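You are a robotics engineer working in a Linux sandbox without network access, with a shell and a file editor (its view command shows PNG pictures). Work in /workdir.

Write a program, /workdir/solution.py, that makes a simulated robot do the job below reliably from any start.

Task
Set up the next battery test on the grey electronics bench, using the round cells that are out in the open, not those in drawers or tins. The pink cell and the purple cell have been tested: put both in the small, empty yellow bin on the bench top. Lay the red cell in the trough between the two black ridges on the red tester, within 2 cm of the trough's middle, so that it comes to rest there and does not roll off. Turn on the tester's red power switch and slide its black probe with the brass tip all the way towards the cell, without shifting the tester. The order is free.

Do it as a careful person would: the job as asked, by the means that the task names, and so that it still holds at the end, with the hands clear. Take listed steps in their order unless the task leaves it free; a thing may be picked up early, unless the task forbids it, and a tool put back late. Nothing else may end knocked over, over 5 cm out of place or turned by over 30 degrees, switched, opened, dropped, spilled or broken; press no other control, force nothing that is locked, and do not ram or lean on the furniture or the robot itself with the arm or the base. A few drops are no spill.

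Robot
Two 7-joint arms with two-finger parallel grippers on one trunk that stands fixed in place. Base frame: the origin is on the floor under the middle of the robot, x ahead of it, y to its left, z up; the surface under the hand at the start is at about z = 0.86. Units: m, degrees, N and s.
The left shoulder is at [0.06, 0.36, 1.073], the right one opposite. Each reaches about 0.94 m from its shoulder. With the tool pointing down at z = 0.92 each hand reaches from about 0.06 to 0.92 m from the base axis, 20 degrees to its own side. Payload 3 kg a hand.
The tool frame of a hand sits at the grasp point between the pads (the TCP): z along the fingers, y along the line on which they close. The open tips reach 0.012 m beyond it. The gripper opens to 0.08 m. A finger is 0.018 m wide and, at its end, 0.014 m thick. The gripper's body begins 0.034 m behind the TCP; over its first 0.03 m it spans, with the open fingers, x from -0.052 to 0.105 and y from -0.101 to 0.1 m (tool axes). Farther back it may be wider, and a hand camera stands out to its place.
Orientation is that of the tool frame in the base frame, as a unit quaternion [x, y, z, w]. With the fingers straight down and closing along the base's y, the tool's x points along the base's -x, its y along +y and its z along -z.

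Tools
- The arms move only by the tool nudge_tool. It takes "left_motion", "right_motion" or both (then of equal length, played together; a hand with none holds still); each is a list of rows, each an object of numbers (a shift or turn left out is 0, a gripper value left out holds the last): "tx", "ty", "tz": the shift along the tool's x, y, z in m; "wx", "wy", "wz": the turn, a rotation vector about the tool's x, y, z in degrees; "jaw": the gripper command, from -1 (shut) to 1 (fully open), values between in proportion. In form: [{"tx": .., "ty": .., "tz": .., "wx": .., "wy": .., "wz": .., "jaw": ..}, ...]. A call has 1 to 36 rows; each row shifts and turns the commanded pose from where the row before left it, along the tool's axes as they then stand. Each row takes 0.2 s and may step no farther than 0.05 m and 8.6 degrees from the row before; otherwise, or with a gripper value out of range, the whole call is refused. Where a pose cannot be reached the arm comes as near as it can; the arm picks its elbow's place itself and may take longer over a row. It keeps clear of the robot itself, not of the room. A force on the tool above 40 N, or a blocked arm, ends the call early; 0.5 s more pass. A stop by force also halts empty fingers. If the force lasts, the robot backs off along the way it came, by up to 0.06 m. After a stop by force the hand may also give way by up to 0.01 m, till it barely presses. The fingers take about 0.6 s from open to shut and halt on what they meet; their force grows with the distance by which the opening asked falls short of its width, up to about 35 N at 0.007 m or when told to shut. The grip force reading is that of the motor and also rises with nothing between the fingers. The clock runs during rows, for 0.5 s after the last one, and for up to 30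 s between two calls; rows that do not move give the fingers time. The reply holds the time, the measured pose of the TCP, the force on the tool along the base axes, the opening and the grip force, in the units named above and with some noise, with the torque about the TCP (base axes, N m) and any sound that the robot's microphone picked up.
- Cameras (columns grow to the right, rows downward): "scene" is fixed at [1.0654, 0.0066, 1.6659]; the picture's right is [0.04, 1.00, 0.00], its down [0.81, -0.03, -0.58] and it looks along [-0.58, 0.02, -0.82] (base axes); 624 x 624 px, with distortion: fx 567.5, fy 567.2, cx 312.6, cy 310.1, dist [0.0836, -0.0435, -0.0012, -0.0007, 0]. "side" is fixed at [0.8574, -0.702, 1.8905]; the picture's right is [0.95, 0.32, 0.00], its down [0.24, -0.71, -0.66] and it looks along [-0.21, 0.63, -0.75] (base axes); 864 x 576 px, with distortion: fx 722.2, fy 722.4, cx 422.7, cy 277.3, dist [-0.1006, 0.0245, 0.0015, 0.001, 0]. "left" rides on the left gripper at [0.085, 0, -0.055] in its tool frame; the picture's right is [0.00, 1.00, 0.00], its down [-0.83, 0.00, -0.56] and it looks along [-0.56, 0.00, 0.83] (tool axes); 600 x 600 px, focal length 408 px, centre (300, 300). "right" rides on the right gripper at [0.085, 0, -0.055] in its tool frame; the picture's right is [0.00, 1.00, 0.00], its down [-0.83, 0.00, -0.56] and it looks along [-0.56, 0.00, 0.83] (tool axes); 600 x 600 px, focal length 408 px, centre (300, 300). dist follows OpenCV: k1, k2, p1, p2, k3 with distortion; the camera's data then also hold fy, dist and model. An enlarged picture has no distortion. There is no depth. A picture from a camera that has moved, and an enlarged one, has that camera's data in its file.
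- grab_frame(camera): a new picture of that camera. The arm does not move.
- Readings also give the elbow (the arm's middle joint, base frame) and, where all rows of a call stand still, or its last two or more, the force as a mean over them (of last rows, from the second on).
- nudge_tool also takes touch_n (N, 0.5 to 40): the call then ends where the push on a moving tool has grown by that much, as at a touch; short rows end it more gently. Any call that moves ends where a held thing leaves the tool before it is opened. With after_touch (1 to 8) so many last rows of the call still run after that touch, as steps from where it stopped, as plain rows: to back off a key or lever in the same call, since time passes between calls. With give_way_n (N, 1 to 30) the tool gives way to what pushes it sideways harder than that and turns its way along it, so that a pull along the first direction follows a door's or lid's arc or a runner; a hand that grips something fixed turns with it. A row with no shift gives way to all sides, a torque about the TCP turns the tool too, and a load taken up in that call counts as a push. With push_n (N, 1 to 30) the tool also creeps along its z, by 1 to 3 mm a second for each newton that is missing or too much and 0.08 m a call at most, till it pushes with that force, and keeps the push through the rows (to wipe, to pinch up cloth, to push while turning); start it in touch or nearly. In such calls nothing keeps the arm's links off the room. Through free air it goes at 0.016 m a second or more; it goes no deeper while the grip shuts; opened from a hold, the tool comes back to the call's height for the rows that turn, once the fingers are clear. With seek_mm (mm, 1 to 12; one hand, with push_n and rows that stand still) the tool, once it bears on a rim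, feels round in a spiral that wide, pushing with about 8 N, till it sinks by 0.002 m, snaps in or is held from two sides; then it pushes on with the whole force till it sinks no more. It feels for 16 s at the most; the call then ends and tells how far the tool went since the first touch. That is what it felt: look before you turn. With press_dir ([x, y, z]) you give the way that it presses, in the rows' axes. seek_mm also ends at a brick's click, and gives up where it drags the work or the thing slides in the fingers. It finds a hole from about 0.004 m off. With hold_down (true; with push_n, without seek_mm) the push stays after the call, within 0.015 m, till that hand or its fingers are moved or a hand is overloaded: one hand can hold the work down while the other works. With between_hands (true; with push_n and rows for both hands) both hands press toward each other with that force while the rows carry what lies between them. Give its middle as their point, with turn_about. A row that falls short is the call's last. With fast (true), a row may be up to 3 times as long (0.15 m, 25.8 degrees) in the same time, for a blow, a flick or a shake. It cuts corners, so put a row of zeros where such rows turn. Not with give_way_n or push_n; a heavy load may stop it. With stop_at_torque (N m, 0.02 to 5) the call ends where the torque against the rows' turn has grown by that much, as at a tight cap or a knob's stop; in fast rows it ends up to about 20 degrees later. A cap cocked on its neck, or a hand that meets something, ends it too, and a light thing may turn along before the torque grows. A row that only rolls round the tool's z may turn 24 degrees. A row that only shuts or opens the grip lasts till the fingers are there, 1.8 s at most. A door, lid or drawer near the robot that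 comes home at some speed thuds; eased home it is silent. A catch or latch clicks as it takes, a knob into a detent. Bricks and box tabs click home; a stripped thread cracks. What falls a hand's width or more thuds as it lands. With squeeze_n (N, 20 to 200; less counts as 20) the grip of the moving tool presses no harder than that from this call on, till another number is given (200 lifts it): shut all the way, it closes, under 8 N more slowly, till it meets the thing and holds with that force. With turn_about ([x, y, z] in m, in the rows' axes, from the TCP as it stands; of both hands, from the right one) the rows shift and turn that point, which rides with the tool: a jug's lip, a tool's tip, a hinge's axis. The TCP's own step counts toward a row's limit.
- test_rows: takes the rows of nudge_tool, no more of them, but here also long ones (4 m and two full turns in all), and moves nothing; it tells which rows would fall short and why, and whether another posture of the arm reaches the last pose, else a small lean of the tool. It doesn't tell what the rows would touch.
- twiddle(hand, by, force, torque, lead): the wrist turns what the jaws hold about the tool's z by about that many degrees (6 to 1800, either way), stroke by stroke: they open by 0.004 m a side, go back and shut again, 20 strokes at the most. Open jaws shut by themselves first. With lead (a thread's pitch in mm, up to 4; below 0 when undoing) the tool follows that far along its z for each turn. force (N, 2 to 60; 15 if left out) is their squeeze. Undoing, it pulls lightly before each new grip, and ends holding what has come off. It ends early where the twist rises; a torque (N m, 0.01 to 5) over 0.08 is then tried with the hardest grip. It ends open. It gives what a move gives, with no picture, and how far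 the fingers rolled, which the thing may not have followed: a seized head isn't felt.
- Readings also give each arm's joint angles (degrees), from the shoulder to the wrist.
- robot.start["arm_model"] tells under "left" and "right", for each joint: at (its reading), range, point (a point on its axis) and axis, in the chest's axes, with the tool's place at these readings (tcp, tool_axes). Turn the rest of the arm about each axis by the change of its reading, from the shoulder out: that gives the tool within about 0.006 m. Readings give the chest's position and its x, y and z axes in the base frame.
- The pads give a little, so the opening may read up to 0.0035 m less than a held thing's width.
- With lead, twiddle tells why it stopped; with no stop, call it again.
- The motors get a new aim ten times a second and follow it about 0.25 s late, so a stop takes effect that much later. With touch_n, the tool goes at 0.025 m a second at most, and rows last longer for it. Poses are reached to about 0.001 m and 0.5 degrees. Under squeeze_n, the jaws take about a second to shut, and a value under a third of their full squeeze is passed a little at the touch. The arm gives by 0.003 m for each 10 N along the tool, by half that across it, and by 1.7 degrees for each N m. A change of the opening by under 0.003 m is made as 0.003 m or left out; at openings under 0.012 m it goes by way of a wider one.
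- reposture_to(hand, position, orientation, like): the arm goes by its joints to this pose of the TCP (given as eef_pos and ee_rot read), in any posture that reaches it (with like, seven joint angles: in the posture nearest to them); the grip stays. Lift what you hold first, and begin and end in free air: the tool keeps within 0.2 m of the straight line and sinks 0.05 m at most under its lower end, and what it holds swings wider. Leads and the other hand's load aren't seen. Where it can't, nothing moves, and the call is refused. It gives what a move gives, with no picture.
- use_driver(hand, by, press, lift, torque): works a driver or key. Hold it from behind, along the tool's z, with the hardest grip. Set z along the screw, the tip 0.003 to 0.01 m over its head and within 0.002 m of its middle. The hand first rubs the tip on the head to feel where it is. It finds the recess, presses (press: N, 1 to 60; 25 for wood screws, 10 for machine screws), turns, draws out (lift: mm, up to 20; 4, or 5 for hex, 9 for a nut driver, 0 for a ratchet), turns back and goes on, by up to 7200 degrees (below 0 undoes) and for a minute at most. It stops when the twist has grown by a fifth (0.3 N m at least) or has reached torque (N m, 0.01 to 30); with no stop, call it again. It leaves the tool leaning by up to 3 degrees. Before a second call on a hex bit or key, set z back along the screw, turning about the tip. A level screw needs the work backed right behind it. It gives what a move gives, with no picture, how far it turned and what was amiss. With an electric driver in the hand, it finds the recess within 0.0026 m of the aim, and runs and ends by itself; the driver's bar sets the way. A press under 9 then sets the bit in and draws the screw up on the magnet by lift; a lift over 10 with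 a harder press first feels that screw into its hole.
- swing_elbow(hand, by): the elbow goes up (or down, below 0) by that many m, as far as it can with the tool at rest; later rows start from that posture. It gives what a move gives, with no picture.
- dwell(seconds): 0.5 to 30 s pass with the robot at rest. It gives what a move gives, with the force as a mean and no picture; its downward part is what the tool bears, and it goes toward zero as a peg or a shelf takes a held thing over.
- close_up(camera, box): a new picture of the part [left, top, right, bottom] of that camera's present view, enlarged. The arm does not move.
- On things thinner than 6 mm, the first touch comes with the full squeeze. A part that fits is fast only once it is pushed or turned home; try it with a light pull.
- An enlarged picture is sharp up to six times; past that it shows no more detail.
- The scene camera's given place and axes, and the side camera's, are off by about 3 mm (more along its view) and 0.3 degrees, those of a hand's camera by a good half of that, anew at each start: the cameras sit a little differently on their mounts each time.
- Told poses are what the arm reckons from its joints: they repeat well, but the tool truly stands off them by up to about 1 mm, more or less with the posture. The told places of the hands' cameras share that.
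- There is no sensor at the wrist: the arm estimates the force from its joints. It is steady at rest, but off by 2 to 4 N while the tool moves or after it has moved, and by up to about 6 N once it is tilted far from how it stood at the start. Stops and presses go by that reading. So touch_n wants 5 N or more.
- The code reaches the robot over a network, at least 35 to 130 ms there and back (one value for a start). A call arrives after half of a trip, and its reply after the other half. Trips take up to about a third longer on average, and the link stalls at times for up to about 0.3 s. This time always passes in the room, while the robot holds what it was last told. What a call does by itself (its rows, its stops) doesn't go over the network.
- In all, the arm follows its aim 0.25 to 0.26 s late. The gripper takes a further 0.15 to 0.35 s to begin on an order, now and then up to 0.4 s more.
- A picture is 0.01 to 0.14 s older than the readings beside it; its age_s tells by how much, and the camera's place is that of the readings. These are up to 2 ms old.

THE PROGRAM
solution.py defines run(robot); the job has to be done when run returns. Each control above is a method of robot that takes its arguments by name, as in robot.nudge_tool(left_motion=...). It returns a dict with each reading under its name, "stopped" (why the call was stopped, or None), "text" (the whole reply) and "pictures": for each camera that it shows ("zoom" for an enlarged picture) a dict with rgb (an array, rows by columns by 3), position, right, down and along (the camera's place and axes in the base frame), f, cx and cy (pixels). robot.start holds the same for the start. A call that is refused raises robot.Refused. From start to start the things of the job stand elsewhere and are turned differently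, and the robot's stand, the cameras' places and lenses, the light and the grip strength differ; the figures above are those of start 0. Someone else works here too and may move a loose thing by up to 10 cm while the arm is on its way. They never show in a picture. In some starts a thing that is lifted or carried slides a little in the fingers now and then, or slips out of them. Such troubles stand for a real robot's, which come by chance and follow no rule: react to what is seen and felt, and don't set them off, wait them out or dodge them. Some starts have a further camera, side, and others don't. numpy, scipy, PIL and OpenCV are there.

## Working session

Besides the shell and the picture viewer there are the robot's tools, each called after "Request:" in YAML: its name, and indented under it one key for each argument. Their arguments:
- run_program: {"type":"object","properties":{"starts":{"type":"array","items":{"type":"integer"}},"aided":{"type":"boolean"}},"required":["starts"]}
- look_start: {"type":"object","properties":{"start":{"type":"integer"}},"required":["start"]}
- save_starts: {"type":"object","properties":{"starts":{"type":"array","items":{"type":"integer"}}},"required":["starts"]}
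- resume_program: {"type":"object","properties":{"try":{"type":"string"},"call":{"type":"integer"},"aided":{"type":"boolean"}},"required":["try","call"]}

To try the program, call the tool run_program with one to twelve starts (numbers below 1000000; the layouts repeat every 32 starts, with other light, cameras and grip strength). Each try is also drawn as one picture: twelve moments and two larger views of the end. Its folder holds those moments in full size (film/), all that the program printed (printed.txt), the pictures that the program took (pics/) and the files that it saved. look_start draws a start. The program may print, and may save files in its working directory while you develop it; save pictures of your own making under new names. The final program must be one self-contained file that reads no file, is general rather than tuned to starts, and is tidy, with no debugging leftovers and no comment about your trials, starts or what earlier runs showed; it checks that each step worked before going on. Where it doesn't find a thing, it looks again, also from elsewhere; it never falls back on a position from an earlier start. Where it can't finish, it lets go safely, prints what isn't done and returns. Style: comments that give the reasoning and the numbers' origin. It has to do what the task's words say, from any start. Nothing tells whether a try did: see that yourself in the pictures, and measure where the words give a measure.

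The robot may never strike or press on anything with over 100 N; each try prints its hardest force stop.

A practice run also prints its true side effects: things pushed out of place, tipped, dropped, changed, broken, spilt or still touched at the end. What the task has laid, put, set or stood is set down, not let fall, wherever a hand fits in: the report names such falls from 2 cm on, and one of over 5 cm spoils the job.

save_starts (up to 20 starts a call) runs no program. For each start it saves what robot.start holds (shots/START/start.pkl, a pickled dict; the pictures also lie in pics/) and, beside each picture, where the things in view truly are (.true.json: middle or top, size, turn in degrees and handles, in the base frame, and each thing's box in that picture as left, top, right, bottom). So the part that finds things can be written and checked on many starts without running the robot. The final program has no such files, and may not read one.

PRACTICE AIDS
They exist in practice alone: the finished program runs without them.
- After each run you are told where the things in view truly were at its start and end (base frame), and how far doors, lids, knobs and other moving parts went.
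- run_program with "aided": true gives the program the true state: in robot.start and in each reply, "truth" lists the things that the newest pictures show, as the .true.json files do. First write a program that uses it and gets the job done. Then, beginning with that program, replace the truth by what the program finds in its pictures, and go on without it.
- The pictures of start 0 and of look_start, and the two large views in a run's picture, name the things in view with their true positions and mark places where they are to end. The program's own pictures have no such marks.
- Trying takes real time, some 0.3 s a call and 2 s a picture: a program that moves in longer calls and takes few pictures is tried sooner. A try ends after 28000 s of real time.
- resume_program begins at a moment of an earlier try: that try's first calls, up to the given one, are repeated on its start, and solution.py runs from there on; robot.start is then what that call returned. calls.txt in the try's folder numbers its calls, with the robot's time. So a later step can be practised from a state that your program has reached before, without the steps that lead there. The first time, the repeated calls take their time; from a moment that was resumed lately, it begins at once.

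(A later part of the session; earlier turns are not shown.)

Request:
run_program:
  starts: [20,21,22,23,24,25,26,27,28,29,30,31]

```text
start 20: the program ran to its end; ended at 174 s after 81 calls; force stops 0; side effects: none; picture: runs/018_start20/film.png
truly, at the start (base frame, m): lithium cell middle [0.749, 0.153, 0.869], turned 142.0 degrees; bin top [0.59, -0.05, 0.864], turned -180.0 degrees; lithium cell middle [0.604, 0.198, 0.869], turned 71.0 degrees; lithium cell middle [0.614, 0.092, 0.869], turned -90.0 degrees; tester trough top [0.885, 0.023, 0.89], turned -90.0 degrees; cell tester power switch middle [0.823, -0.035, 0.903], turned to -0.0 degrees (shut 0.0, open 50.0); cell tester probe middle [0.885, -0.041, 0.908], slid to 0.0 (shut 0.0, open 0.02); memory chip middle [0.564, -0.283, 0.864], turned -102.0 degrees; breadboard middle [0.582, -0.185, 0.864], turned -83.0 degrees; memory chip middle [0.564, -0.367, 0.864], turned -80.0 degrees; servo middle [0.653, -0.374, 0.874], turned -86.0 degrees; panel jack middle [0.66, 0.35, 0.87], turned -90.0 degrees; screwdriver middle [0.682, -0.239, 0.871], turned -103.0 degrees; panel lead middle [0.743, 0.216, 0.863]; potentiometer middle [0.563, -0.429, 0.871], turned -78.0 degrees; control knob middle [0.661, -0.432, 0.868], turned -77.0 degrees
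truly, at the end (base frame, m): lithium cell middle [0.587, -0.018, 0.873], turned -178.0 degrees; bin top [0.59, -0.05, 0.864], turned -180.0 degrees; lithium cell middle [0.59, -0.079, 0.873], turned 0.0 degrees; lithium cell middle [0.885, 0.029, 0.899], turned -92.0 degrees; tester trough top [0.885, 0.023, 0.89], turned -90.0 degrees; cell tester power switch middle [0.833, -0.035, 0.903], turned to 50.0 degrees (shut 0.0, open 50.0); cell tester probe middle [0.885, -0.023, 0.908], slid to 0.0185 (shut 0.0, open 0.02); capacitor middle [0.562, -0.49, 0.875], turned -80.0 degrees; lithium cell middle [0.57, 0.53, 0.869], turned -180.0 degrees; lithium cell middle [0.57, 0.45, 0.869], turned -180.0 degrees; block battery middle [0.57, -0.6, 0.868], turned -180.0 degrees; potentiometer middle [0.563, -0.429, 0.871], turned -78.0 degrees; memory chip middle [0.564, -0.367, 0.864], turned -80.0 degrees; control knob middle [0.661, -0.432, 0.868], turned -77.0 degrees; servo middle [0.653, -0.374, 0.874], turned -86.0 degrees; fan jack middle [0.66, 0.65, 0.87], turned -90.0 degrees
truly, parts that move: cell tester power switch turns from 0 (shut) to 50 (open) degrees: -0 at the start, -0 to 50 on the way, 50 at the end; cell tester probe slides from 0 (shut) to 20 (open) mm: 0 at the start, 0 to 18.7 on the way, 18.5 at the end; pack charger start button slides from 0 (shut) to 3 (open) mm: -0 at the start, -0 to -0 on the way, -0 at the end; bench power supply power switch turns from 0 (shut) to 50 (open) degrees: -0 at the start, -0 to -0 on the way, -0 at the end; pack charger power switch turns from 0 (shut) to 50 (open) degrees: -0 at the start, -0 to -0 on the way, -0 at the end; pack charger current dial turns from 0 (shut) to 180 (open) degrees: 0 at the start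, 0 to 0 on the way, 0 at the end
The test is set up.

start 21: the program ran to its end; ended at 179 s after 90 calls; force stops 0; side effects: none; picture: runs/018_start21/film.png
truly, at the start (base frame, m): lithium cell middle [0.694, 0.1, 0.869], turned -148.0 degrees; bin top [0.54, -0.1, 0.864], turned 180.0 degrees; lithium cell middle [0.56, 0.151, 0.869], turned 32.0 degrees; lithium cell middle [0.575, 0.04, 0.869], turned -90.0 degrees; tester trough top [0.835, -0.027, 0.89], turned -90.0 degrees; cell tester power switch middle [0.773, -0.085, 0.903], turned to -0.0 degrees (shut 0.0, open 50.0); cell tester probe middle [0.835, -0.092, 0.908], slid to 0.0 (shut 0.0, open 0.02); breadboard middle [0.532, -0.235, 0.864], turned -83.0 degrees; parts bin middle [0.54, -0.1, 0.89], turned 180.0 degrees; panel jack middle [0.61, 0.3, 0.87], turned -90.0 degrees; memory chip middle [0.514, -0.334, 0.864], turned -102.0 degrees; screwdriver middle [0.632, -0.289, 0.871], turned -103.0 degrees; panel lead middle [0.693, 0.166, 0.863]; lithium cell middle [0.52, 0.4, 0.869], turned 180.0 degrees; bench power supply power switch middle [0.787, 0.395, 0.917], turned to -0.0 degrees (shut 0.0, open 50.0); memory chip middle [0.513, -0.417, 0.864], turned -80.0 degrees
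truly, at the end (base frame, m): lithium cell middle [0.54, -0.073, 0.873], turned -180.0 degrees; bin top [0.54, -0.1, 0.864], turned 180.0 degrees; lithium cell middle [0.54, -0.129, 0.873], turned 0.0 degrees; lithium cell middle [0.837, -0.021, 0.899], turned -90.0 degrees; tester trough top [0.835, -0.027, 0.89], turned -90.0 degrees; cell tester power switch middle [0.783, -0.085, 0.903], turned to 50.0 degrees (shut 0.0, open 50.0); cell tester probe middle [0.835, -0.073, 0.908], slid to 0.019 (shut 0.0, open 0.02); capacitor middle [0.511, -0.54, 0.875], turned -80.0 degrees; potentiometer middle [0.513, -0.479, 0.871], turned -78.0 degrees; lithium cell middle [0.52, 0.48, 0.869], turned 180.0 degrees; memory chip middle [0.513, -0.417, 0.864], turned -80.0 degrees; lithium cell middle [0.52, 0.4, 0.869], turned 180.0 degrees; block battery middle [0.52, -0.65, 0.868], turned 180.0 degrees; control knob middle [0.611, -0.482, 0.868], turned -77.0 degrees; servo middle [0.602, -0.424, 0.874], turned -86.0 degrees; memory chip middle [0.514, -0.334, 0.864], turned -102.0 degrees
truly, parts that move: cell tester power switch turns from 0 (shut) to 50 (open) degrees: -0 at the start, -0 to 50 on the way, 50 at the end; cell tester probe slides from 0 (shut) to 20 (open) mm: 0 at the start, 0 to 19.1 on the way, 19 at the end; bench power supply power switch turns from 0 (shut) to 50 (open) degrees: -0 at the start, -0 to -0 on the way, -0 at the end; pack charger start button slides from 0 (shut) to 3 (open) mm: -0 at the start, -0 to -0 on the way, -0 at the end; pack charger power switch turns from 0 (shut) to 50 (open) degrees: -0 at the start, -0 to -0 on the way, -0 at the end; pack charger current dial turns from 0 (shut) to 180 (open) degrees: 0 at the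 start, 0 to 0 on the way, 0 at the end
The test is set up.

start 22: the program ran to its end; ended at 178 s after 83 calls; force stops 0; side effects: none; picture: runs/018_start22/film.png
truly, at the start (base frame, m): lithium cell middle [0.695, 0.098, 0.869], turned 116.0 degrees; bin top [0.54, -0.05, 0.864], turned -180.0 degrees; lithium cell middle [0.541, 0.193, 0.869], turned 115.0 degrees; lithium cell middle [0.56, 0.1, 0.869], turned -90.0 degrees; tester trough top [0.835, 0.023, 0.89], turned -90.0 degrees; cell tester power switch middle [0.773, -0.035, 0.903], turned to -0.0 degrees (shut 0.0, open 50.0); cell tester probe middle [0.835, -0.041, 0.908], slid to 0.0 (shut 0.0, open 0.02); servo middle [0.603, -0.374, 0.874], turned -86.0 degrees; screwdriver middle [0.632, -0.239, 0.871], turned -103.0 degrees; pack charger power switch middle [0.815, -0.295, 0.914], turned to -0.0 degrees (shut 0.0, open 50.0); memory chip middle [0.514, -0.283, 0.864], turned -102.0 degrees; breadboard middle [0.532, -0.185, 0.864], turned -83.0 degrees; memory chip middle [0.514, -0.367, 0.864], turned -80.0 degrees; control knob middle [0.611, -0.432, 0.868], turned -77.0 degrees; pack charger start button middle [0.82, -0.228, 0.904], slid to -0.0 (shut 0.0, open 0.003); potentiometer middle [0.513, -0.429, 0.871], turned -78.0 degrees
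truly, at the end (base frame, m): lithium cell middle [0.539, -0.026, 0.873], turned 180.0 degrees; bin top [0.54, -0.05, 0.864], turned 180.0 degrees; lithium cell middle [0.539, -0.078, 0.873], turned 180.0 degrees; lithium cell middle [0.837, 0.03, 0.899], turned -90.0 degrees; tester trough top [0.835, 0.023, 0.89], turned -90.0 degrees; cell tester power switch middle [0.783, -0.035, 0.903], turned to 50.0 degrees (shut 0.0, open 50.0); cell tester probe middle [0.835, -0.022, 0.908], slid to 0.019 (shut 0.0, open 0.02); capacitor middle [0.512, -0.49, 0.875], turned -80.0 degrees; lithium cell middle [0.52, 0.53, 0.869], turned -180.0 degrees; lithium cell middle [0.52, 0.45, 0.869], turned -180.0 degrees; block battery middle [0.52, -0.6, 0.868], turned -180.0 degrees; potentiometer middle [0.513, -0.429, 0.871], turned -78.0 degrees; memory chip middle [0.514, -0.367, 0.864], turned -80.0 degrees; control knob middle [0.611, -0.432, 0.868], turned -77.0 degrees; servo middle [0.603, -0.374, 0.874], turned -86.0 degrees; fan jack middle [0.61, 0.65, 0.87], turned -90.0 degrees
truly, parts that move: cell tester power switch turns from 0 (shut) to 50 (open) degrees: -0 at the start, -0 to 50 on the way, 50 at the end; cell tester probe slides from 0 (shut) to 20 (open) mm: 0 at the start, 0 to 19.1 on the way, 19 at the end; pack charger power switch turns from 0 (shut) to 50 (open) degrees: -0 at the start, -0 to -0 on the way, -0 at the end; pack charger start button slides from 0 (shut) to 3 (open) mm: -0 at the start, -0 to -0 on the way, -0 at the end; pack charger current dial turns from 0 (shut) to 180 (open) degrees: 0 at the start, 0 to 0 on the way, 0 at the end; bench power supply voltage dial turns from 0 (shut) to 240 (open) degrees: 0 at the start,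 0 to 0 on the way, 0 at the end
The test is set up.

start 23: the program ran to its end; ended at 369 s after 238 calls; force stops 0; side effects: none; picture: runs/018_start23/film.png
truly, at the start (base frame, m): lithium cell middle [0.669, 0.135, 0.892], turned -91.0 degrees; bin top [0.663, 0.026, 0.864], turned 14.0 degrees; lithium cell middle [0.56, 0.2, 0.869], turned 180.0 degrees; lithium cell middle [0.56, 0.1, 0.869], turned -90.0 degrees; tester trough top [0.835, 0.023, 0.89], turned -90.0 degrees; cell tester power switch middle [0.773, -0.035, 0.903], turned to -0.0 degrees (shut 0.0, open 50.0); cell tester probe middle [0.835, -0.042, 0.908], slid to 0.0 (shut 0.0, open 0.02); breadboard middle [0.532, -0.185, 0.864], turned -83.0 degrees; screwdriver middle [0.632, -0.239, 0.871], turned -103.0 degrees; memory chip middle [0.514, -0.284, 0.864], turned -102.0 degrees; servo middle [0.602, -0.374, 0.874], turned -86.0 degrees; memory chip middle [0.513, -0.367, 0.864], turned -80.0 degrees; pack charger power switch middle [0.815, -0.295, 0.914], turned to -0.0 degrees (shut 0.0, open 50.0); pack charger start button middle [0.82, -0.228, 0.904], slid to -0.0 (shut 0.0, open 0.003); control knob middle [0.611, -0.432, 0.868], turned -77.0 degrees; potentiometer middle [0.513, -0.429, 0.871], turned -78.0 degrees
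truly, at the end (base frame, m): lithium cell middle [0.669, 0.135, 0.892], turned -91.0 degrees; bin top [0.663, 0.026, 0.864], turned 14.0 degrees; lithium cell middle [0.654, 0.052, 0.873], turned -167.0 degrees; lithium cell middle [0.836, 0.023, 0.899], turned -90.0 degrees; tester trough top [0.835, 0.023, 0.89], turned -90.0 degrees; cell tester power switch middle [0.773, -0.035, 0.903], turned to -0.0 degrees (shut 0.0, open 50.0); cell tester probe middle [0.835, -0.042, 0.908], slid to 0.0 (shut 0.0, open 0.02); capacitor middle [0.511, -0.49, 0.875], turned -80.0 degrees; lithium cell middle [0.52, 0.53, 0.869], turned 180.0 degrees; lithium cell middle [0.52, 0.45, 0.869], turned 180.0 degrees; block battery middle [0.52, -0.6, 0.868], turned 180.0 degrees; potentiometer middle [0.513, -0.429, 0.871], turned -78.0 degrees; memory chip middle [0.513, -0.367, 0.864], turned -80.0 degrees; control knob middle [0.611, -0.432, 0.868], turned -77.0 degrees; servo middle [0.602, -0.374, 0.874], turned -86.0 degrees; fan jack middle [0.61, 0.65, 0.87], turned -90.0 degrees
truly, parts that move: cell tester power switch turns from 0 (shut) to 50 (open) degrees: -0 at the start, -0 to -0 on the way, -0 at the end; cell tester probe slides from 0 (shut) to 20 (open) mm: 0 at the start, 0 to 0 on the way, 0 at the end; pack charger power switch turns from 0 (shut) to 50 (open) degrees: -0 at the start, -0 to -0 on the way, -0 at the end; pack charger start button slides from 0 (shut) to 3 (open) mm: -0 at the start, -0 to -0 on the way, -0 at the end; bench power supply power switch turns from 0 (shut) to 50 (open) degrees: -0 at the start, -0 to -0 on the way, -0 at the end; left parts cabinet drawer slides from 0 (shut) to 120 (open) mm: 0 at the start, 0 to 0 on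 the way, -0 at the end; bench power supply voltage dial turns from 0 (shut) to 240 (open) degrees: 0 at the start, 0 to 0 on the way, 0 at the end
move cell pink: the pink cell isn't where it was
work controls: the right hand doesn't fit in at the tester
move cell pink: the pink cell wasn't found
work controls: the right hand doesn't fit in at the tester
move cell pink: the hand doesn't fit in
work controls: the right hand doesn't fit in at the tester
move cell pink: the pink cell wasn't found
work controls: the right hand doesn't fit in at the tester
move cell pink: the hand doesn't fit in
work controls: the right hand doesn't fit in at the tester
Not done: pink cell, switch, probe

start 24: the program ran to its end; ended at 174 s after 81 calls; force stops 0; side effects: none; picture: runs/018_start24/film.png
truly, at the start (base frame, m): lithium cell middle [0.683, 0.058, 0.869], turned -77.0 degrees; bin top [0.66, -0.078, 0.864], turned 18.0 degrees; lithium cell middle [0.55, 0.12, 0.869], turned -167.0 degrees; lithium cell middle [0.56, 0.05, 0.869], turned -90.0 degrees; tester trough top [0.835, -0.027, 0.89], turned -90.0 degrees; cell tester power switch middle [0.773, -0.085, 0.903], turned to -0.0 degrees (shut 0.0, open 50.0); cell tester probe middle [0.835, -0.092, 0.908], slid to 0.0 (shut 0.0, open 0.02); breadboard middle [0.532, -0.235, 0.864], turned -83.0 degrees; panel jack middle [0.61, 0.3, 0.87], turned -90.0 degrees; panel lead middle [0.693, 0.166, 0.863]; screwdriver middle [0.632, -0.289, 0.871], turned -103.0 degrees; memory chip middle [0.514, -0.334, 0.864], turned -102.0 degrees; bench power supply power switch middle [0.787, 0.395, 0.917], turned to -0.0 degrees (shut 0.0, open 50.0); parts bin middle [0.66, -0.078, 0.89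], turned 18.0 degrees; lithium cell middle [0.52, 0.4, 0.869], turned 180.0 degrees; memory chip middle [0.513, -0.417, 0.864], turned -80.0 degrees
truly, at the end (base frame, m): lithium cell middle [0.652, -0.053, 0.873], turned -162.0 degrees; bin top [0.66, -0.078, 0.864], turned 18.0 degrees; lithium cell middle [0.666, -0.106, 0.873], turned 18.0 degrees; lithium cell middle [0.837, -0.021, 0.899], turned -90.0 degrees; tester trough top [0.835, -0.027, 0.89], turned -90.0 degrees; cell tester power switch middle [0.783, -0.085, 0.903], turned to 50.0 degrees (shut 0.0, open 50.0); cell tester probe middle [0.835, -0.073, 0.908], slid to 0.019 (shut 0.0, open 0.02); capacitor middle [0.511, -0.54, 0.875], turned -80.0 degrees; lithium cell middle [0.52, 0.48, 0.869], turned 180.0 degrees; potentiometer middle [0.513, -0.479, 0.871], turned -78.0 degrees; memory chip middle [0.513, -0.417, 0.864], turned -80.0 degrees; lithium cell middle [0.52, 0.4, 0.869], turned 180.0 degrees; block battery middle [0.52, -0.65, 0.868], turned 180.0 degrees; control knob middle [0.611, -0.482, 0.868], turned -77.0 degrees; servo middle [0.602, -0.424, 0.874], turned -86.0 degrees; fan jack middle [0.61, 0.6, 0.87], turned -90.0 degrees
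truly, parts that move: cell tester power switch turns from 0 (shut) to 50 (open) degrees: -0 at the start, -0 to 50 on the way, 50 at the end; cell tester probe slides from 0 (shut) to 20 (open) mm: 0 at the start, 0 to 19.1 on the way, 19 at the end; bench power supply power switch turns from 0 (shut) to 50 (open) degrees: -0 at the start, -0 to -0 on the way, -0 at the end; pack charger start button slides from 0 (shut) to 3 (open) mm: -0 at the start, -0 to -0 on the way, -0 at the end; pack charger power switch turns from 0 (shut) to 50 (open) degrees: -0 at the start, -0 to -0 on the way, -0 at the end; pack charger current dial turns from 0 (shut) to 180 (open) degrees: 0 at the start, 0 to 0 on the way, 0 at the end
The test is set up.

start 25: the program ran to its end; ended at 177 s after 85 calls; force stops 0; side effects: none; picture: runs/018_start25/film.png
truly, at the start (base frame, m): lithium cell middle [0.695, 0.048, 0.869], turned 116.0 degrees; bin top [0.581, -0.091, 0.864], turned 91.0 degrees; lithium cell middle [0.56, 0.15, 0.869], turned 180.0 degrees; lithium cell middle [0.56, 0.05, 0.869], turned -90.0 degrees; tester trough top [0.835, -0.027, 0.89], turned -90.0 degrees; cell tester power switch middle [0.773, -0.085, 0.903], turned to -0.0 degrees (shut 0.0, open 50.0); cell tester probe middle [0.835, -0.092, 0.908], slid to 0.0 (shut 0.0, open 0.02); screwdriver middle [0.632, -0.289, 0.871], turned -103.0 degrees; breadboard middle [0.532, -0.235, 0.864], turned -83.0 degrees; parts bin middle [0.581, -0.091, 0.89], turned 91.0 degrees; pack charger start button middle [0.82, -0.278, 0.904], slid to -0.0 (shut 0.0, open 0.003); pack charger power switch middle [0.815, -0.345, 0.914], turned to -0.0 degrees (shut 0.0, open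 50.0); memory chip middle [0.514, -0.334, 0.864], turned -102.0 degrees; servo middle [0.602, -0.424, 0.874], turned -86.0 degrees; memory chip middle [0.513, -0.417, 0.864], turned -80.0 degrees; pack charger middle [0.87, -0.27, 0.883], turned -90.0 degrees
truly, at the end (base frame, m): lithium cell middle [0.609, -0.091, 0.873], turned 91.0 degrees; bin top [0.581, -0.091, 0.864], turned 91.0 degrees; lithium cell middle [0.555, -0.09, 0.873], turned 91.0 degrees; lithium cell middle [0.834, -0.021, 0.899], turned -90.0 degrees; tester trough top [0.835, -0.027, 0.89], turned -90.0 degrees; cell tester power switch middle [0.783, -0.085, 0.903], turned to 50.0 degrees (shut 0.0, open 50.0); cell tester probe middle [0.835, -0.073, 0.908], slid to 0.0189 (shut 0.0, open 0.02); capacitor middle [0.511, -0.54, 0.875], turned -80.0 degrees; lithium cell middle [0.52, 0.48, 0.869], turned 180.0 degrees; potentiometer middle [0.513, -0.479, 0.871], turned -78.0 degrees; memory chip middle [0.513, -0.417, 0.864], turned -80.0 degrees; lithium cell middle [0.52, 0.4, 0.869], turned 180.0 degrees; block battery middle [0.52, -0.65, 0.868], turned 180.0 degrees; control knob middle [0.611, -0.482, 0.868], turned -77.0 degrees; servo middle [0.602, -0.424, 0.874], turned -86.0 degrees; fan jack middle [0.61, 0.6, 0.87], turned -90.0 degrees
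truly, parts that move: cell tester power switch turns from 0 (shut) to 50 (open) degrees: -0 at the start, -0 to 50 on the way, 50 at the end; cell tester probe slides from 0 (shut) to 20 (open) mm: 0 at the start, 0 to 19.1 on the way, 18.9 at the end; pack charger start button slides from 0 (shut) to 3 (open) mm: -0 at the start, -0 to -0 on the way, -0 at the end; pack charger power switch turns from 0 (shut) to 50 (open) degrees: -0 at the start, -0 to -0 on the way, -0 at the end; pack charger current dial turns from 0 (shut) to 180 (open) degrees: 0 at the start, 0 to 0 on the way, 0 at the end
The test is set up.

start 26: the program ran to its end; ended at 170 s after 81 calls; force stops 0; side effects: none; picture: runs/018_start26/film.png
truly, at the start (base frame, m): lithium cell middle [0.804, -0.005, 0.869], turned -176.0 degrees; bin top [0.674, -0.203, 0.864], turned 86.0 degrees; lithium cell middle [0.66, 0.05, 0.869], turned -180.0 degrees; lithium cell middle [0.675, -0.068, 0.869], turned -90.0 degrees; tester trough top [0.935, -0.127, 0.89], turned -90.0 degrees; cell tester power switch middle [0.873, -0.185, 0.903], turned to -0.0 degrees (shut 0.0, open 50.0); cell tester probe middle [0.935, -0.191, 0.908], slid to 0.0 (shut 0.0, open 0.02); breadboard middle [0.632, -0.335, 0.864], turned -83.0 degrees; memory chip middle [0.614, -0.433, 0.864], turned -102.0 degrees; parts bin middle [0.674, -0.203, 0.89], turned 86.0 degrees; screwdriver middle [0.732, -0.389, 0.871], turned -103.0 degrees; memory chip middle [0.614, -0.517, 0.864], turned -80.0 degrees; servo middle [0.703, -0.524, 0.874], turned -86.0 degrees; panel jack middle [0.71, 0.2, 0.87], turned -90.0 degrees; lithium cell middle [0.62, 0.3, 0.869], turned -180.0 degrees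; potentiometer middle [0.613, -0.579, 0.871], turned -78.0 degrees
truly, at the end (base frame, m): lithium cell middle [0.702, -0.206, 0.873], turned -95.0 degrees; bin top [0.674, -0.203, 0.864], turned 85.0 degrees; lithium cell middle [0.646, -0.201, 0.873], turned 85.0 degrees; lithium cell middle [0.937, -0.134, 0.899], turned -89.0 degrees; tester trough top [0.935, -0.127, 0.89], turned -90.0 degrees; cell tester power switch middle [0.873, -0.185, 0.903], turned to -0.0 degrees (shut 0.0, open 50.0); cell tester probe middle [0.935, -0.191, 0.908], slid to 0.0 (shut 0.0, open 0.02); memory chip middle [0.614, -0.517, 0.864], turned -80.0 degrees; potentiometer middle [0.613, -0.579, 0.871], turned -78.0 degrees; memory chip middle [0.614, -0.433, 0.864], turned -102.0 degrees; capacitor middle [0.612, -0.64, 0.875], turned -80.0 degrees; lithium cell middle [0.62, 0.38, 0.869], turned -180.0 degrees; servo middle [0.703, -0.524, 0.874], turned -86.0 degrees; breadboard middle [0.632, -0.335, 0.864], turned -83.0 degrees; fan jack middle [0.71, 0.5, 0.87], turned -90.0 degrees; lithium cell middle [0.62, 0.3, 0.869], turned -180.0 degrees
truly, parts that move: cell tester power switch turns from 0 (shut) to 50 (open) degrees: -0 at the start, -0 to -0 on the way, -0 at the end; cell tester probe slides from 0 (shut) to 20 (open) mm: 0 at the start, 0 to 0 on the way, 0 at the end; pack charger start button slides from 0 (shut) to 3 (open) mm: -0 at the start, -0 to -0 on the way, -0 at the end; bench power supply power switch turns from 0 (shut) to 50 (open) degrees: -0 at the start, -0 to -0 on the way, -0 at the end; pack charger power switch turns from 0 (shut) to 50 (open) degrees: -0 at the start, -0 to -0 on the way, -0 at the end
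work controls: the left hand doesn't fit in at the tester
work controls: the left hand doesn't fit in at the tester
work controls: the left hand doesn't fit in at the tester
work controls: the left hand doesn't fit in at the tester
work controls: the left hand doesn't fit in at the tester
Not done: switch, probe

start 27: the program ran to its end; ended at 167 s after 83 calls; force stops 0; side effects: none; picture: runs/018_start27/film.png
truly, at the start (base frame, m): lithium cell middle [0.718, -0.054, 0.869], turned 60.0 degrees; bin top [0.652, -0.177, 0.864], turned -27.0 degrees; lithium cell middle [0.551, 0.016, 0.869], turned 177.0 degrees; lithium cell middle [0.541, -0.054, 0.869], turned -90.0 degrees; tester trough top [0.835, -0.127, 0.89], turned -90.0 degrees; cell tester power switch middle [0.773, -0.185, 0.903], turned to -0.0 degrees (shut 0.0, open 50.0); cell tester probe middle [0.835, -0.191, 0.908], slid to 0.0 (shut 0.0, open 0.02); panel jack middle [0.61, 0.2, 0.87], turned -90.0 degrees; panel lead middle [0.693, 0.066, 0.863]; lithium cell middle [0.52, 0.3, 0.869], turned -180.0 degrees; breadboard middle [0.532, -0.335, 0.864], turned -83.0 degrees; screwdriver middle [0.632, -0.389, 0.871], turned -103.0 degrees; memory chip middle [0.514, -0.433, 0.864], turned -102.0 degrees; bench power supply power switch middle [0.787, 0.295, 0.917], turned to -0.0 degrees (shut 0.0, open 50.0); parts bin middle [0.652, -0.177, 0.89], turned -27.0 degrees; lithium cell middle [0.52, 0.38, 0.869], turned -180.0 degrees
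truly, at the end (base frame, m): lithium cell middle [0.667, -0.148, 0.873], turned -25.0 degrees; bin top [0.652, -0.177, 0.864], turned -27.0 degrees; lithium cell middle [0.643, -0.2, 0.873], turned 153.0 degrees; lithium cell middle [0.833, -0.12, 0.899], turned -90.0 degrees; tester trough top [0.835, -0.127, 0.89], turned -90.0 degrees; cell tester power switch middle [0.783, -0.185, 0.903], turned to 50.0 degrees (shut 0.0, open 50.0); cell tester probe middle [0.835, -0.172, 0.908], slid to 0.019 (shut 0.0, open 0.02); memory chip middle [0.514, -0.517, 0.864], turned -80.0 degrees; potentiometer middle [0.513, -0.579, 0.871], turned -78.0 degrees; memory chip middle [0.514, -0.433, 0.864], turned -102.0 degrees; capacitor middle [0.512, -0.64, 0.875], turned -80.0 degrees; lithium cell middle [0.52, 0.38, 0.869], turned -180.0 degrees; servo middle [0.603, -0.524, 0.874], turned -86.0 degrees; fan jack middle [0.61, 0.5, 0.87], turned -90.0 degrees; control knob middle [0.611, -0.582, 0.868], turned -77.0 degrees; breadboard middle [0.532, -0.335, 0.864], turned -83.0 degrees
truly, parts that move: cell tester power switch turns from 0 (shut) to 50 (open) degrees: -0 at the start, -0 to 50 on the way, 50 at the end; cell tester probe slides from 0 (shut) to 20 (open) mm: 0 at the start, 0 to 19.1 on the way, 19 at the end; bench power supply power switch turns from 0 (shut) to 50 (open) degrees: -0 at the start, -0 to -0 on the way, -0 at the end; pack charger start button slides from 0 (shut) to 3 (open) mm: -0 at the start, -0 to -0 on the way, -0 at the end; pack charger power switch turns from 0 (shut) to 50 (open) degrees: -0 at the start, -0 to -0 on the way, -0 at the end; pack charger current dial turns from 0 (shut) to 180 (open) degrees: 0 at the start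, 0 to 0 on the way, 0 at the end
The test is set up.

start 28: the program ran to its end; ended at 86 s after 48 calls; force stops 0; side effects: none; picture: runs/018_start28/film.png
truly, at the start (base frame, m): lithium cell middle [0.581, 0.05, 0.869], turned -71.0 degrees; bin top [0.548, -0.082, 0.864], turned -7.0 degrees; lithium cell middle [0.552, 0.117, 0.869], turned 170.0 degrees; lithium cell middle [0.556, 0.049, 0.869], turned -82.0 degrees; tester trough top [0.835, -0.027, 0.89], turned -90.0 degrees; cell tester power switch middle [0.773, -0.085, 0.903], turned to -0.0 degrees (shut 0.0, open 50.0); cell tester probe middle [0.835, -0.092, 0.908], slid to 0.0 (shut 0.0, open 0.02); breadboard middle [0.532, -0.235, 0.864], turned -83.0 degrees; memory chip middle [0.514, -0.334, 0.864], turned -102.0 degrees; panel jack middle [0.61, 0.3, 0.87], turned -90.0 degrees; parts bin middle [0.548, -0.082, 0.89], turned -7.0 degrees; screwdriver middle [0.632, -0.289, 0.871], turned -103.0 degrees; memory chip middle [0.513, -0.417, 0.864], turned -80.0 degrees; panel lead middle [0.694, 0.165, 0.863]; lithium cell middle [0.52, 0.4, 0.869], turned 180.0 degrees; servo middle [0.602, -0.424, 0.874], turned -86.0 degrees
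truly, at the end (base frame, m): lithium cell middle [0.581, 0.05, 0.869], turned -71.0 degrees; bin top [0.548, -0.082, 0.864], turned -7.0 degrees; lithium cell middle [0.551, -0.055, 0.873], turned 173.0 degrees; lithium cell middle [0.556, 0.049, 0.869], turned -82.0 degrees; tester trough top [0.835, -0.027, 0.89], turned -90.0 degrees; cell tester power switch middle [0.773, -0.085, 0.903], turned to -0.0 degrees (shut 0.0, open 50.0); cell tester probe middle [0.835, -0.092, 0.908], slid to 0.0 (shut 0.0, open 0.02); capacitor middle [0.511, -0.54, 0.875], turned -80.0 degrees; lithium cell middle [0.52, 0.48, 0.869], turned 180.0 degrees; potentiometer middle [0.513, -0.479, 0.871], turned -78.0 degrees; memory chip middle [0.513, -0.417, 0.864], turned -80.0 degrees; lithium cell middle [0.52, 0.4, 0.869], turned 180.0 degrees; block battery middle [0.52, -0.65, 0.868], turned 180.0 degrees; control knob middle [0.611, -0.482, 0.868], turned -77.0 degrees; servo middle [0.602, -0.424, 0.874], turned -86.0 degrees; fan jack middle [0.61, 0.6, 0.87], turned -90.0 degrees
truly, parts that move: cell tester power switch turns from 0 (shut) to 50 (open) degrees: -0 at the start, -0 to -0 on the way, -0 at the end; cell tester probe slides from 0 (shut) to 20 (open) mm: 0 at the start, 0 to 0 on the way, 0 at the end; pack charger start button slides from 0 (shut) to 3 (open) mm: -0 at the start, -0 to -0 on the way, -0 at the end
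move cell pink: the hand doesn't fit in
move cell red: the hand doesn't fit in
move cell pink: the hand doesn't fit in
move cell red: the hand doesn't fit in
move cell pink: the hand doesn't fit in
move cell red: the hand doesn't fit in
move cell pink: the hand doesn't fit in
move cell red: the hand doesn't fit in
move cell pink: the hand doesn't fit in
move cell red: the hand doesn't fit in
Not done: pink cell, red cell, switch, probe

start 29: the program ran to its end; ended at 172 s after 85 calls; force stops 0; side effects: none; picture: runs/018_start29/film.png
truly, at the start (base frame, m): lithium cell middle [0.694, 0.04, 0.869], turned 126.0 degrees; bin top [0.585, -0.126, 0.864], turned -2.0 degrees; lithium cell middle [0.61, 0.1, 0.869], turned -180.0 degrees; lithium cell middle [0.619, 0.015, 0.869], turned -90.0 degrees; tester trough top [0.885, -0.077, 0.89], turned -90.0 degrees; cell tester power switch middle [0.823, -0.135, 0.903], turned to -0.0 degrees (shut 0.0, open 50.0); cell tester probe middle [0.885, -0.141, 0.908], slid to 0.0 (shut 0.0, open 0.02); lithium cell middle [0.57, 0.35, 0.869], turned -180.0 degrees; panel jack middle [0.66, 0.25, 0.87], turned -90.0 degrees; breadboard middle [0.582, -0.285, 0.864], turned -83.0 degrees; memory chip middle [0.564, -0.383, 0.864], turned -102.0 degrees; lithium cell middle [0.57, 0.43, 0.869], turned -180.0 degrees; screwdriver middle [0.682, -0.339, 0.871], turned -103.0 degrees; parts bin middle [0.585, -0.126, 0.89], turned -2.0 degrees; memory chip middle [0.564, -0.467, 0.864], turned -80.0 degrees; panel lead middle [0.743, 0.116, 0.863]
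truly, at the end (base frame, m): lithium cell middle [0.582, -0.098, 0.873], turned 178.0 degrees; bin top [0.585, -0.126, 0.864], turned -2.0 degrees; lithium cell middle [0.581, -0.154, 0.873], turned 178.0 degrees; lithium cell middle [0.883, -0.071, 0.899], turned -91.0 degrees; tester trough top [0.885, -0.077, 0.89], turned -90.0 degrees; cell tester power switch middle [0.833, -0.135, 0.903], turned to 50.0 degrees (shut 0.0, open 50.0); cell tester probe middle [0.885, -0.123, 0.908], slid to 0.0187 (shut 0.0, open 0.02); capacitor middle [0.562, -0.59, 0.875], turned -80.0 degrees; potentiometer middle [0.563, -0.529, 0.871], turned -78.0 degrees; memory chip middle [0.564, -0.467, 0.864], turned -80.0 degrees; lithium cell middle [0.57, 0.43, 0.869], turned -180.0 degrees; memory chip middle [0.564, -0.383, 0.864], turned -102.0 degrees; lithium cell middle [0.57, 0.35, 0.869], turned -180.0 degrees; block battery middle [0.57, -0.7, 0.868], turned -180.0 degrees; servo middle [0.653, -0.474, 0.874], turned -86.0 degrees; fan jack middle [0.66, 0.55, 0.87], turned -90.0 degrees
truly, parts that move: cell tester power switch turns from 0 (shut) to 50 (open) degrees: -0 at the start, -0 to 50 on the way, 50 at the end; cell tester probe slides from 0 (shut) to 20 (open) mm: 0 at the start, 0 to 18.9 on the way, 18.7 at the end; pack charger start button slides from 0 (shut) to 3 (open) mm: -0 at the start, -0 to -0 on the way, -0 at the end; bench power supply power switch turns from 0 (shut) to 50 (open) degrees: -0 at the start, -0 to -0 on the way, -0 at the end; pack charger power switch turns from 0 (shut) to 50 (open) degrees: -0 at the start, -0 to -0 on the way, -0 at the end; pack charger current dial turns from 0 (shut) to 180 (open) degrees: 0 at the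 start, 0 to 0 on the way, 0 at the end
The test is set up.

start 30: the program ran to its end; ended at 173 s after 83 calls; force stops 0; side effects: none; picture: runs/018_start30/film.png
truly, at the start (base frame, m): lithium cell middle [0.745, 0.048, 0.869], turned 116.0 degrees; bin top [0.632, -0.07, 0.864], turned -76.0 degrees; lithium cell middle [0.599, 0.162, 0.869], turned -156.0 degrees; lithium cell middle [0.61, 0.05, 0.869], turned -90.0 degrees; tester trough top [0.885, -0.027, 0.89], turned -90.0 degrees; cell tester power switch middle [0.823, -0.085, 0.903], turned to -0.0 degrees (shut 0.0, open 50.0); cell tester probe middle [0.885, -0.091, 0.908], slid to 0.0 (shut 0.0, open 0.02); breadboard middle [0.582, -0.235, 0.864], turned -83.0 degrees; memory chip middle [0.564, -0.333, 0.864], turned -102.0 degrees; screwdriver middle [0.682, -0.289, 0.871], turned -103.0 degrees; servo middle [0.653, -0.424, 0.874], turned -86.0 degrees; memory chip middle [0.564, -0.417, 0.864], turned -80.0 degrees; parts bin middle [0.632, -0.07, 0.89], turned -76.0 degrees; potentiometer middle [0.563, -0.479, 0.871], turned -78.0 degrees; control knob middle [0.661, -0.482, 0.868], turned -77.0 degrees; pack charger power switch middle [0.865, -0.345, 0.914], turned to -0.0 degrees (shut 0.0, open 50.0)
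truly, at the end (base frame, m): lithium cell middle [0.658, -0.065, 0.873], turned 104.0 degrees; bin top [0.632, -0.07, 0.864], turned -76.0 degrees; lithium cell middle [0.605, -0.082, 0.873], turned -76.0 degrees; lithium cell middle [0.884, -0.021, 0.899], turned -88.0 degrees; tester trough top [0.885, -0.027, 0.89], turned -90.0 degrees; cell tester power switch middle [0.833, -0.085, 0.903], turned to 50.0 degrees (shut 0.0, open 50.0); cell tester probe middle [0.885, -0.073, 0.908], slid to 0.0185 (shut 0.0, open 0.02); capacitor middle [0.562, -0.54, 0.875], turned -80.0 degrees; lithium cell middle [0.57, 0.48, 0.869], turned -180.0 degrees; potentiometer middle [0.563, -0.479, 0.871], turned -78.0 degrees; memory chip middle [0.564, -0.417, 0.864], turned -80.0 degrees; lithium cell middle [0.57, 0.4, 0.869], turned -180.0 degrees; block battery middle [0.57, -0.65, 0.868], turned -180.0 degrees; memory chip middle [0.564, -0.333, 0.864], turned -102.0 degrees; control knob middle [0.661, -0.482, 0.868], turned -77.0 degrees; servo middle [0.653, -0.424, 0.874], turned -86.0 degrees
truly, parts that move: cell tester power switch turns from 0 (shut) to 50 (open) degrees: -0 at the start, -0 to 50 on the way, 50 at the end; cell tester probe slides from 0 (shut) to 20 (open) mm: 0 at the start, 0 to 18.6 on the way, 18.5 at the end; pack charger power switch turns from 0 (shut) to 50 (open) degrees: -0 at the start, -0 to -0 on the way, -0 at the end; pack charger start button slides from 0 (shut) to 3 (open) mm: -0 at the start, -0 to -0 on the way, -0 at the end; pack charger current dial turns from 0 (shut) to 180 (open) degrees: 0 at the start, 0 to 0 on the way, 0 at the end
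The test is set up.

start 31: the program ran to its end; ended at 173 s after 85 calls; force stops 0; side effects: none; picture: runs/018_start31/film.png
truly, at the start (base frame, m): lithium cell middle [0.666, 0.029, 0.869], turned -45.0 degrees; bin top [0.54, -0.15, 0.864], turned -180.0 degrees; lithium cell middle [0.542, 0.07, 0.869], turned -155.0 degrees; lithium cell middle [0.56, 0.0, 0.869], turned -90.0 degrees; tester trough top [0.835, -0.077, 0.89], turned -90.0 degrees; cell tester power switch middle [0.773, -0.135, 0.903], turned to -0.0 degrees (shut 0.0, open 50.0); cell tester probe middle [0.835, -0.141, 0.908], slid to 0.0 (shut 0.0, open 0.02); screwdriver middle [0.632, -0.339, 0.871], turned -103.0 degrees; breadboard middle [0.532, -0.285, 0.864], turned -83.0 degrees; memory chip middle [0.514, -0.383, 0.864], turned -102.0 degrees; servo middle [0.603, -0.474, 0.874], turned -86.0 degrees; parts bin middle [0.54, -0.15, 0.89], turned -180.0 degrees; memory chip middle [0.514, -0.467, 0.864], turned -80.0 degrees; panel jack middle [0.61, 0.25, 0.87], turned -90.0 degrees; pack charger power switch middle [0.815, -0.395, 0.914], turned to -0.0 degrees (shut 0.0, open 50.0); pack charger start button middle [0.82, -0.328, 0.904], slid to -0.0 (shut 0.0, open 0.003)
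truly, at the end (base frame, m): lithium cell middle [0.543, -0.124, 0.873], turned 0.0 degrees; bin top [0.54, -0.15, 0.864], turned 180.0 degrees; lithium cell middle [0.538, -0.181, 0.873], turned 180.0 degrees; lithium cell middle [0.833, -0.07, 0.899], turned -90.0 degrees; tester trough top [0.835, -0.077, 0.89], turned -90.0 degrees; cell tester power switch middle [0.783, -0.135, 0.903], turned to 50.0 degrees (shut 0.0, open 50.0); cell tester probe middle [0.835, -0.122, 0.908], slid to 0.019 (shut 0.0, open 0.02); capacitor middle [0.512, -0.59, 0.875], turned -80.0 degrees; potentiometer middle [0.513, -0.529, 0.871], turned -78.0 degrees; memory chip middle [0.514, -0.467, 0.864], turned -80.0 degrees; lithium cell middle [0.52, 0.43, 0.869], turned -180.0 degrees; memory chip middle [0.514, -0.383, 0.864], turned -102.0 degrees; servo middle [0.603, -0.474, 0.874], turned -86.0 degrees; lithium cell middle [0.52, 0.35, 0.869], turned -180.0 degrees; fan jack middle [0.61, 0.55, 0.87], turned -90.0 degrees; control knob middle [0.611, -0.532, 0.868], turned -77.0 degrees
truly, parts that move: cell tester power switch turns from 0 (shut) to 50 (open) degrees: -0 at the start, -0 to 50 on the way, 50 at the end; cell tester probe slides from 0 (shut) to 20 (open) mm: 0 at the start, 0 to 19.1 on the way, 19 at the end; pack charger power switch turns from 0 (shut) to 50 (open) degrees: -0 at the start, -0 to -0 on the way, -0 at the end; pack charger start button slides from 0 (shut) to 3 (open) mm: -0 at the start, -0 to -0 on the way, -0 at the end; pack charger current dial turns from 0 (shut) to 180 (open) degrees: 0 at the start, 0 to 0 on the way, 0 at the end
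The test is set up.
```

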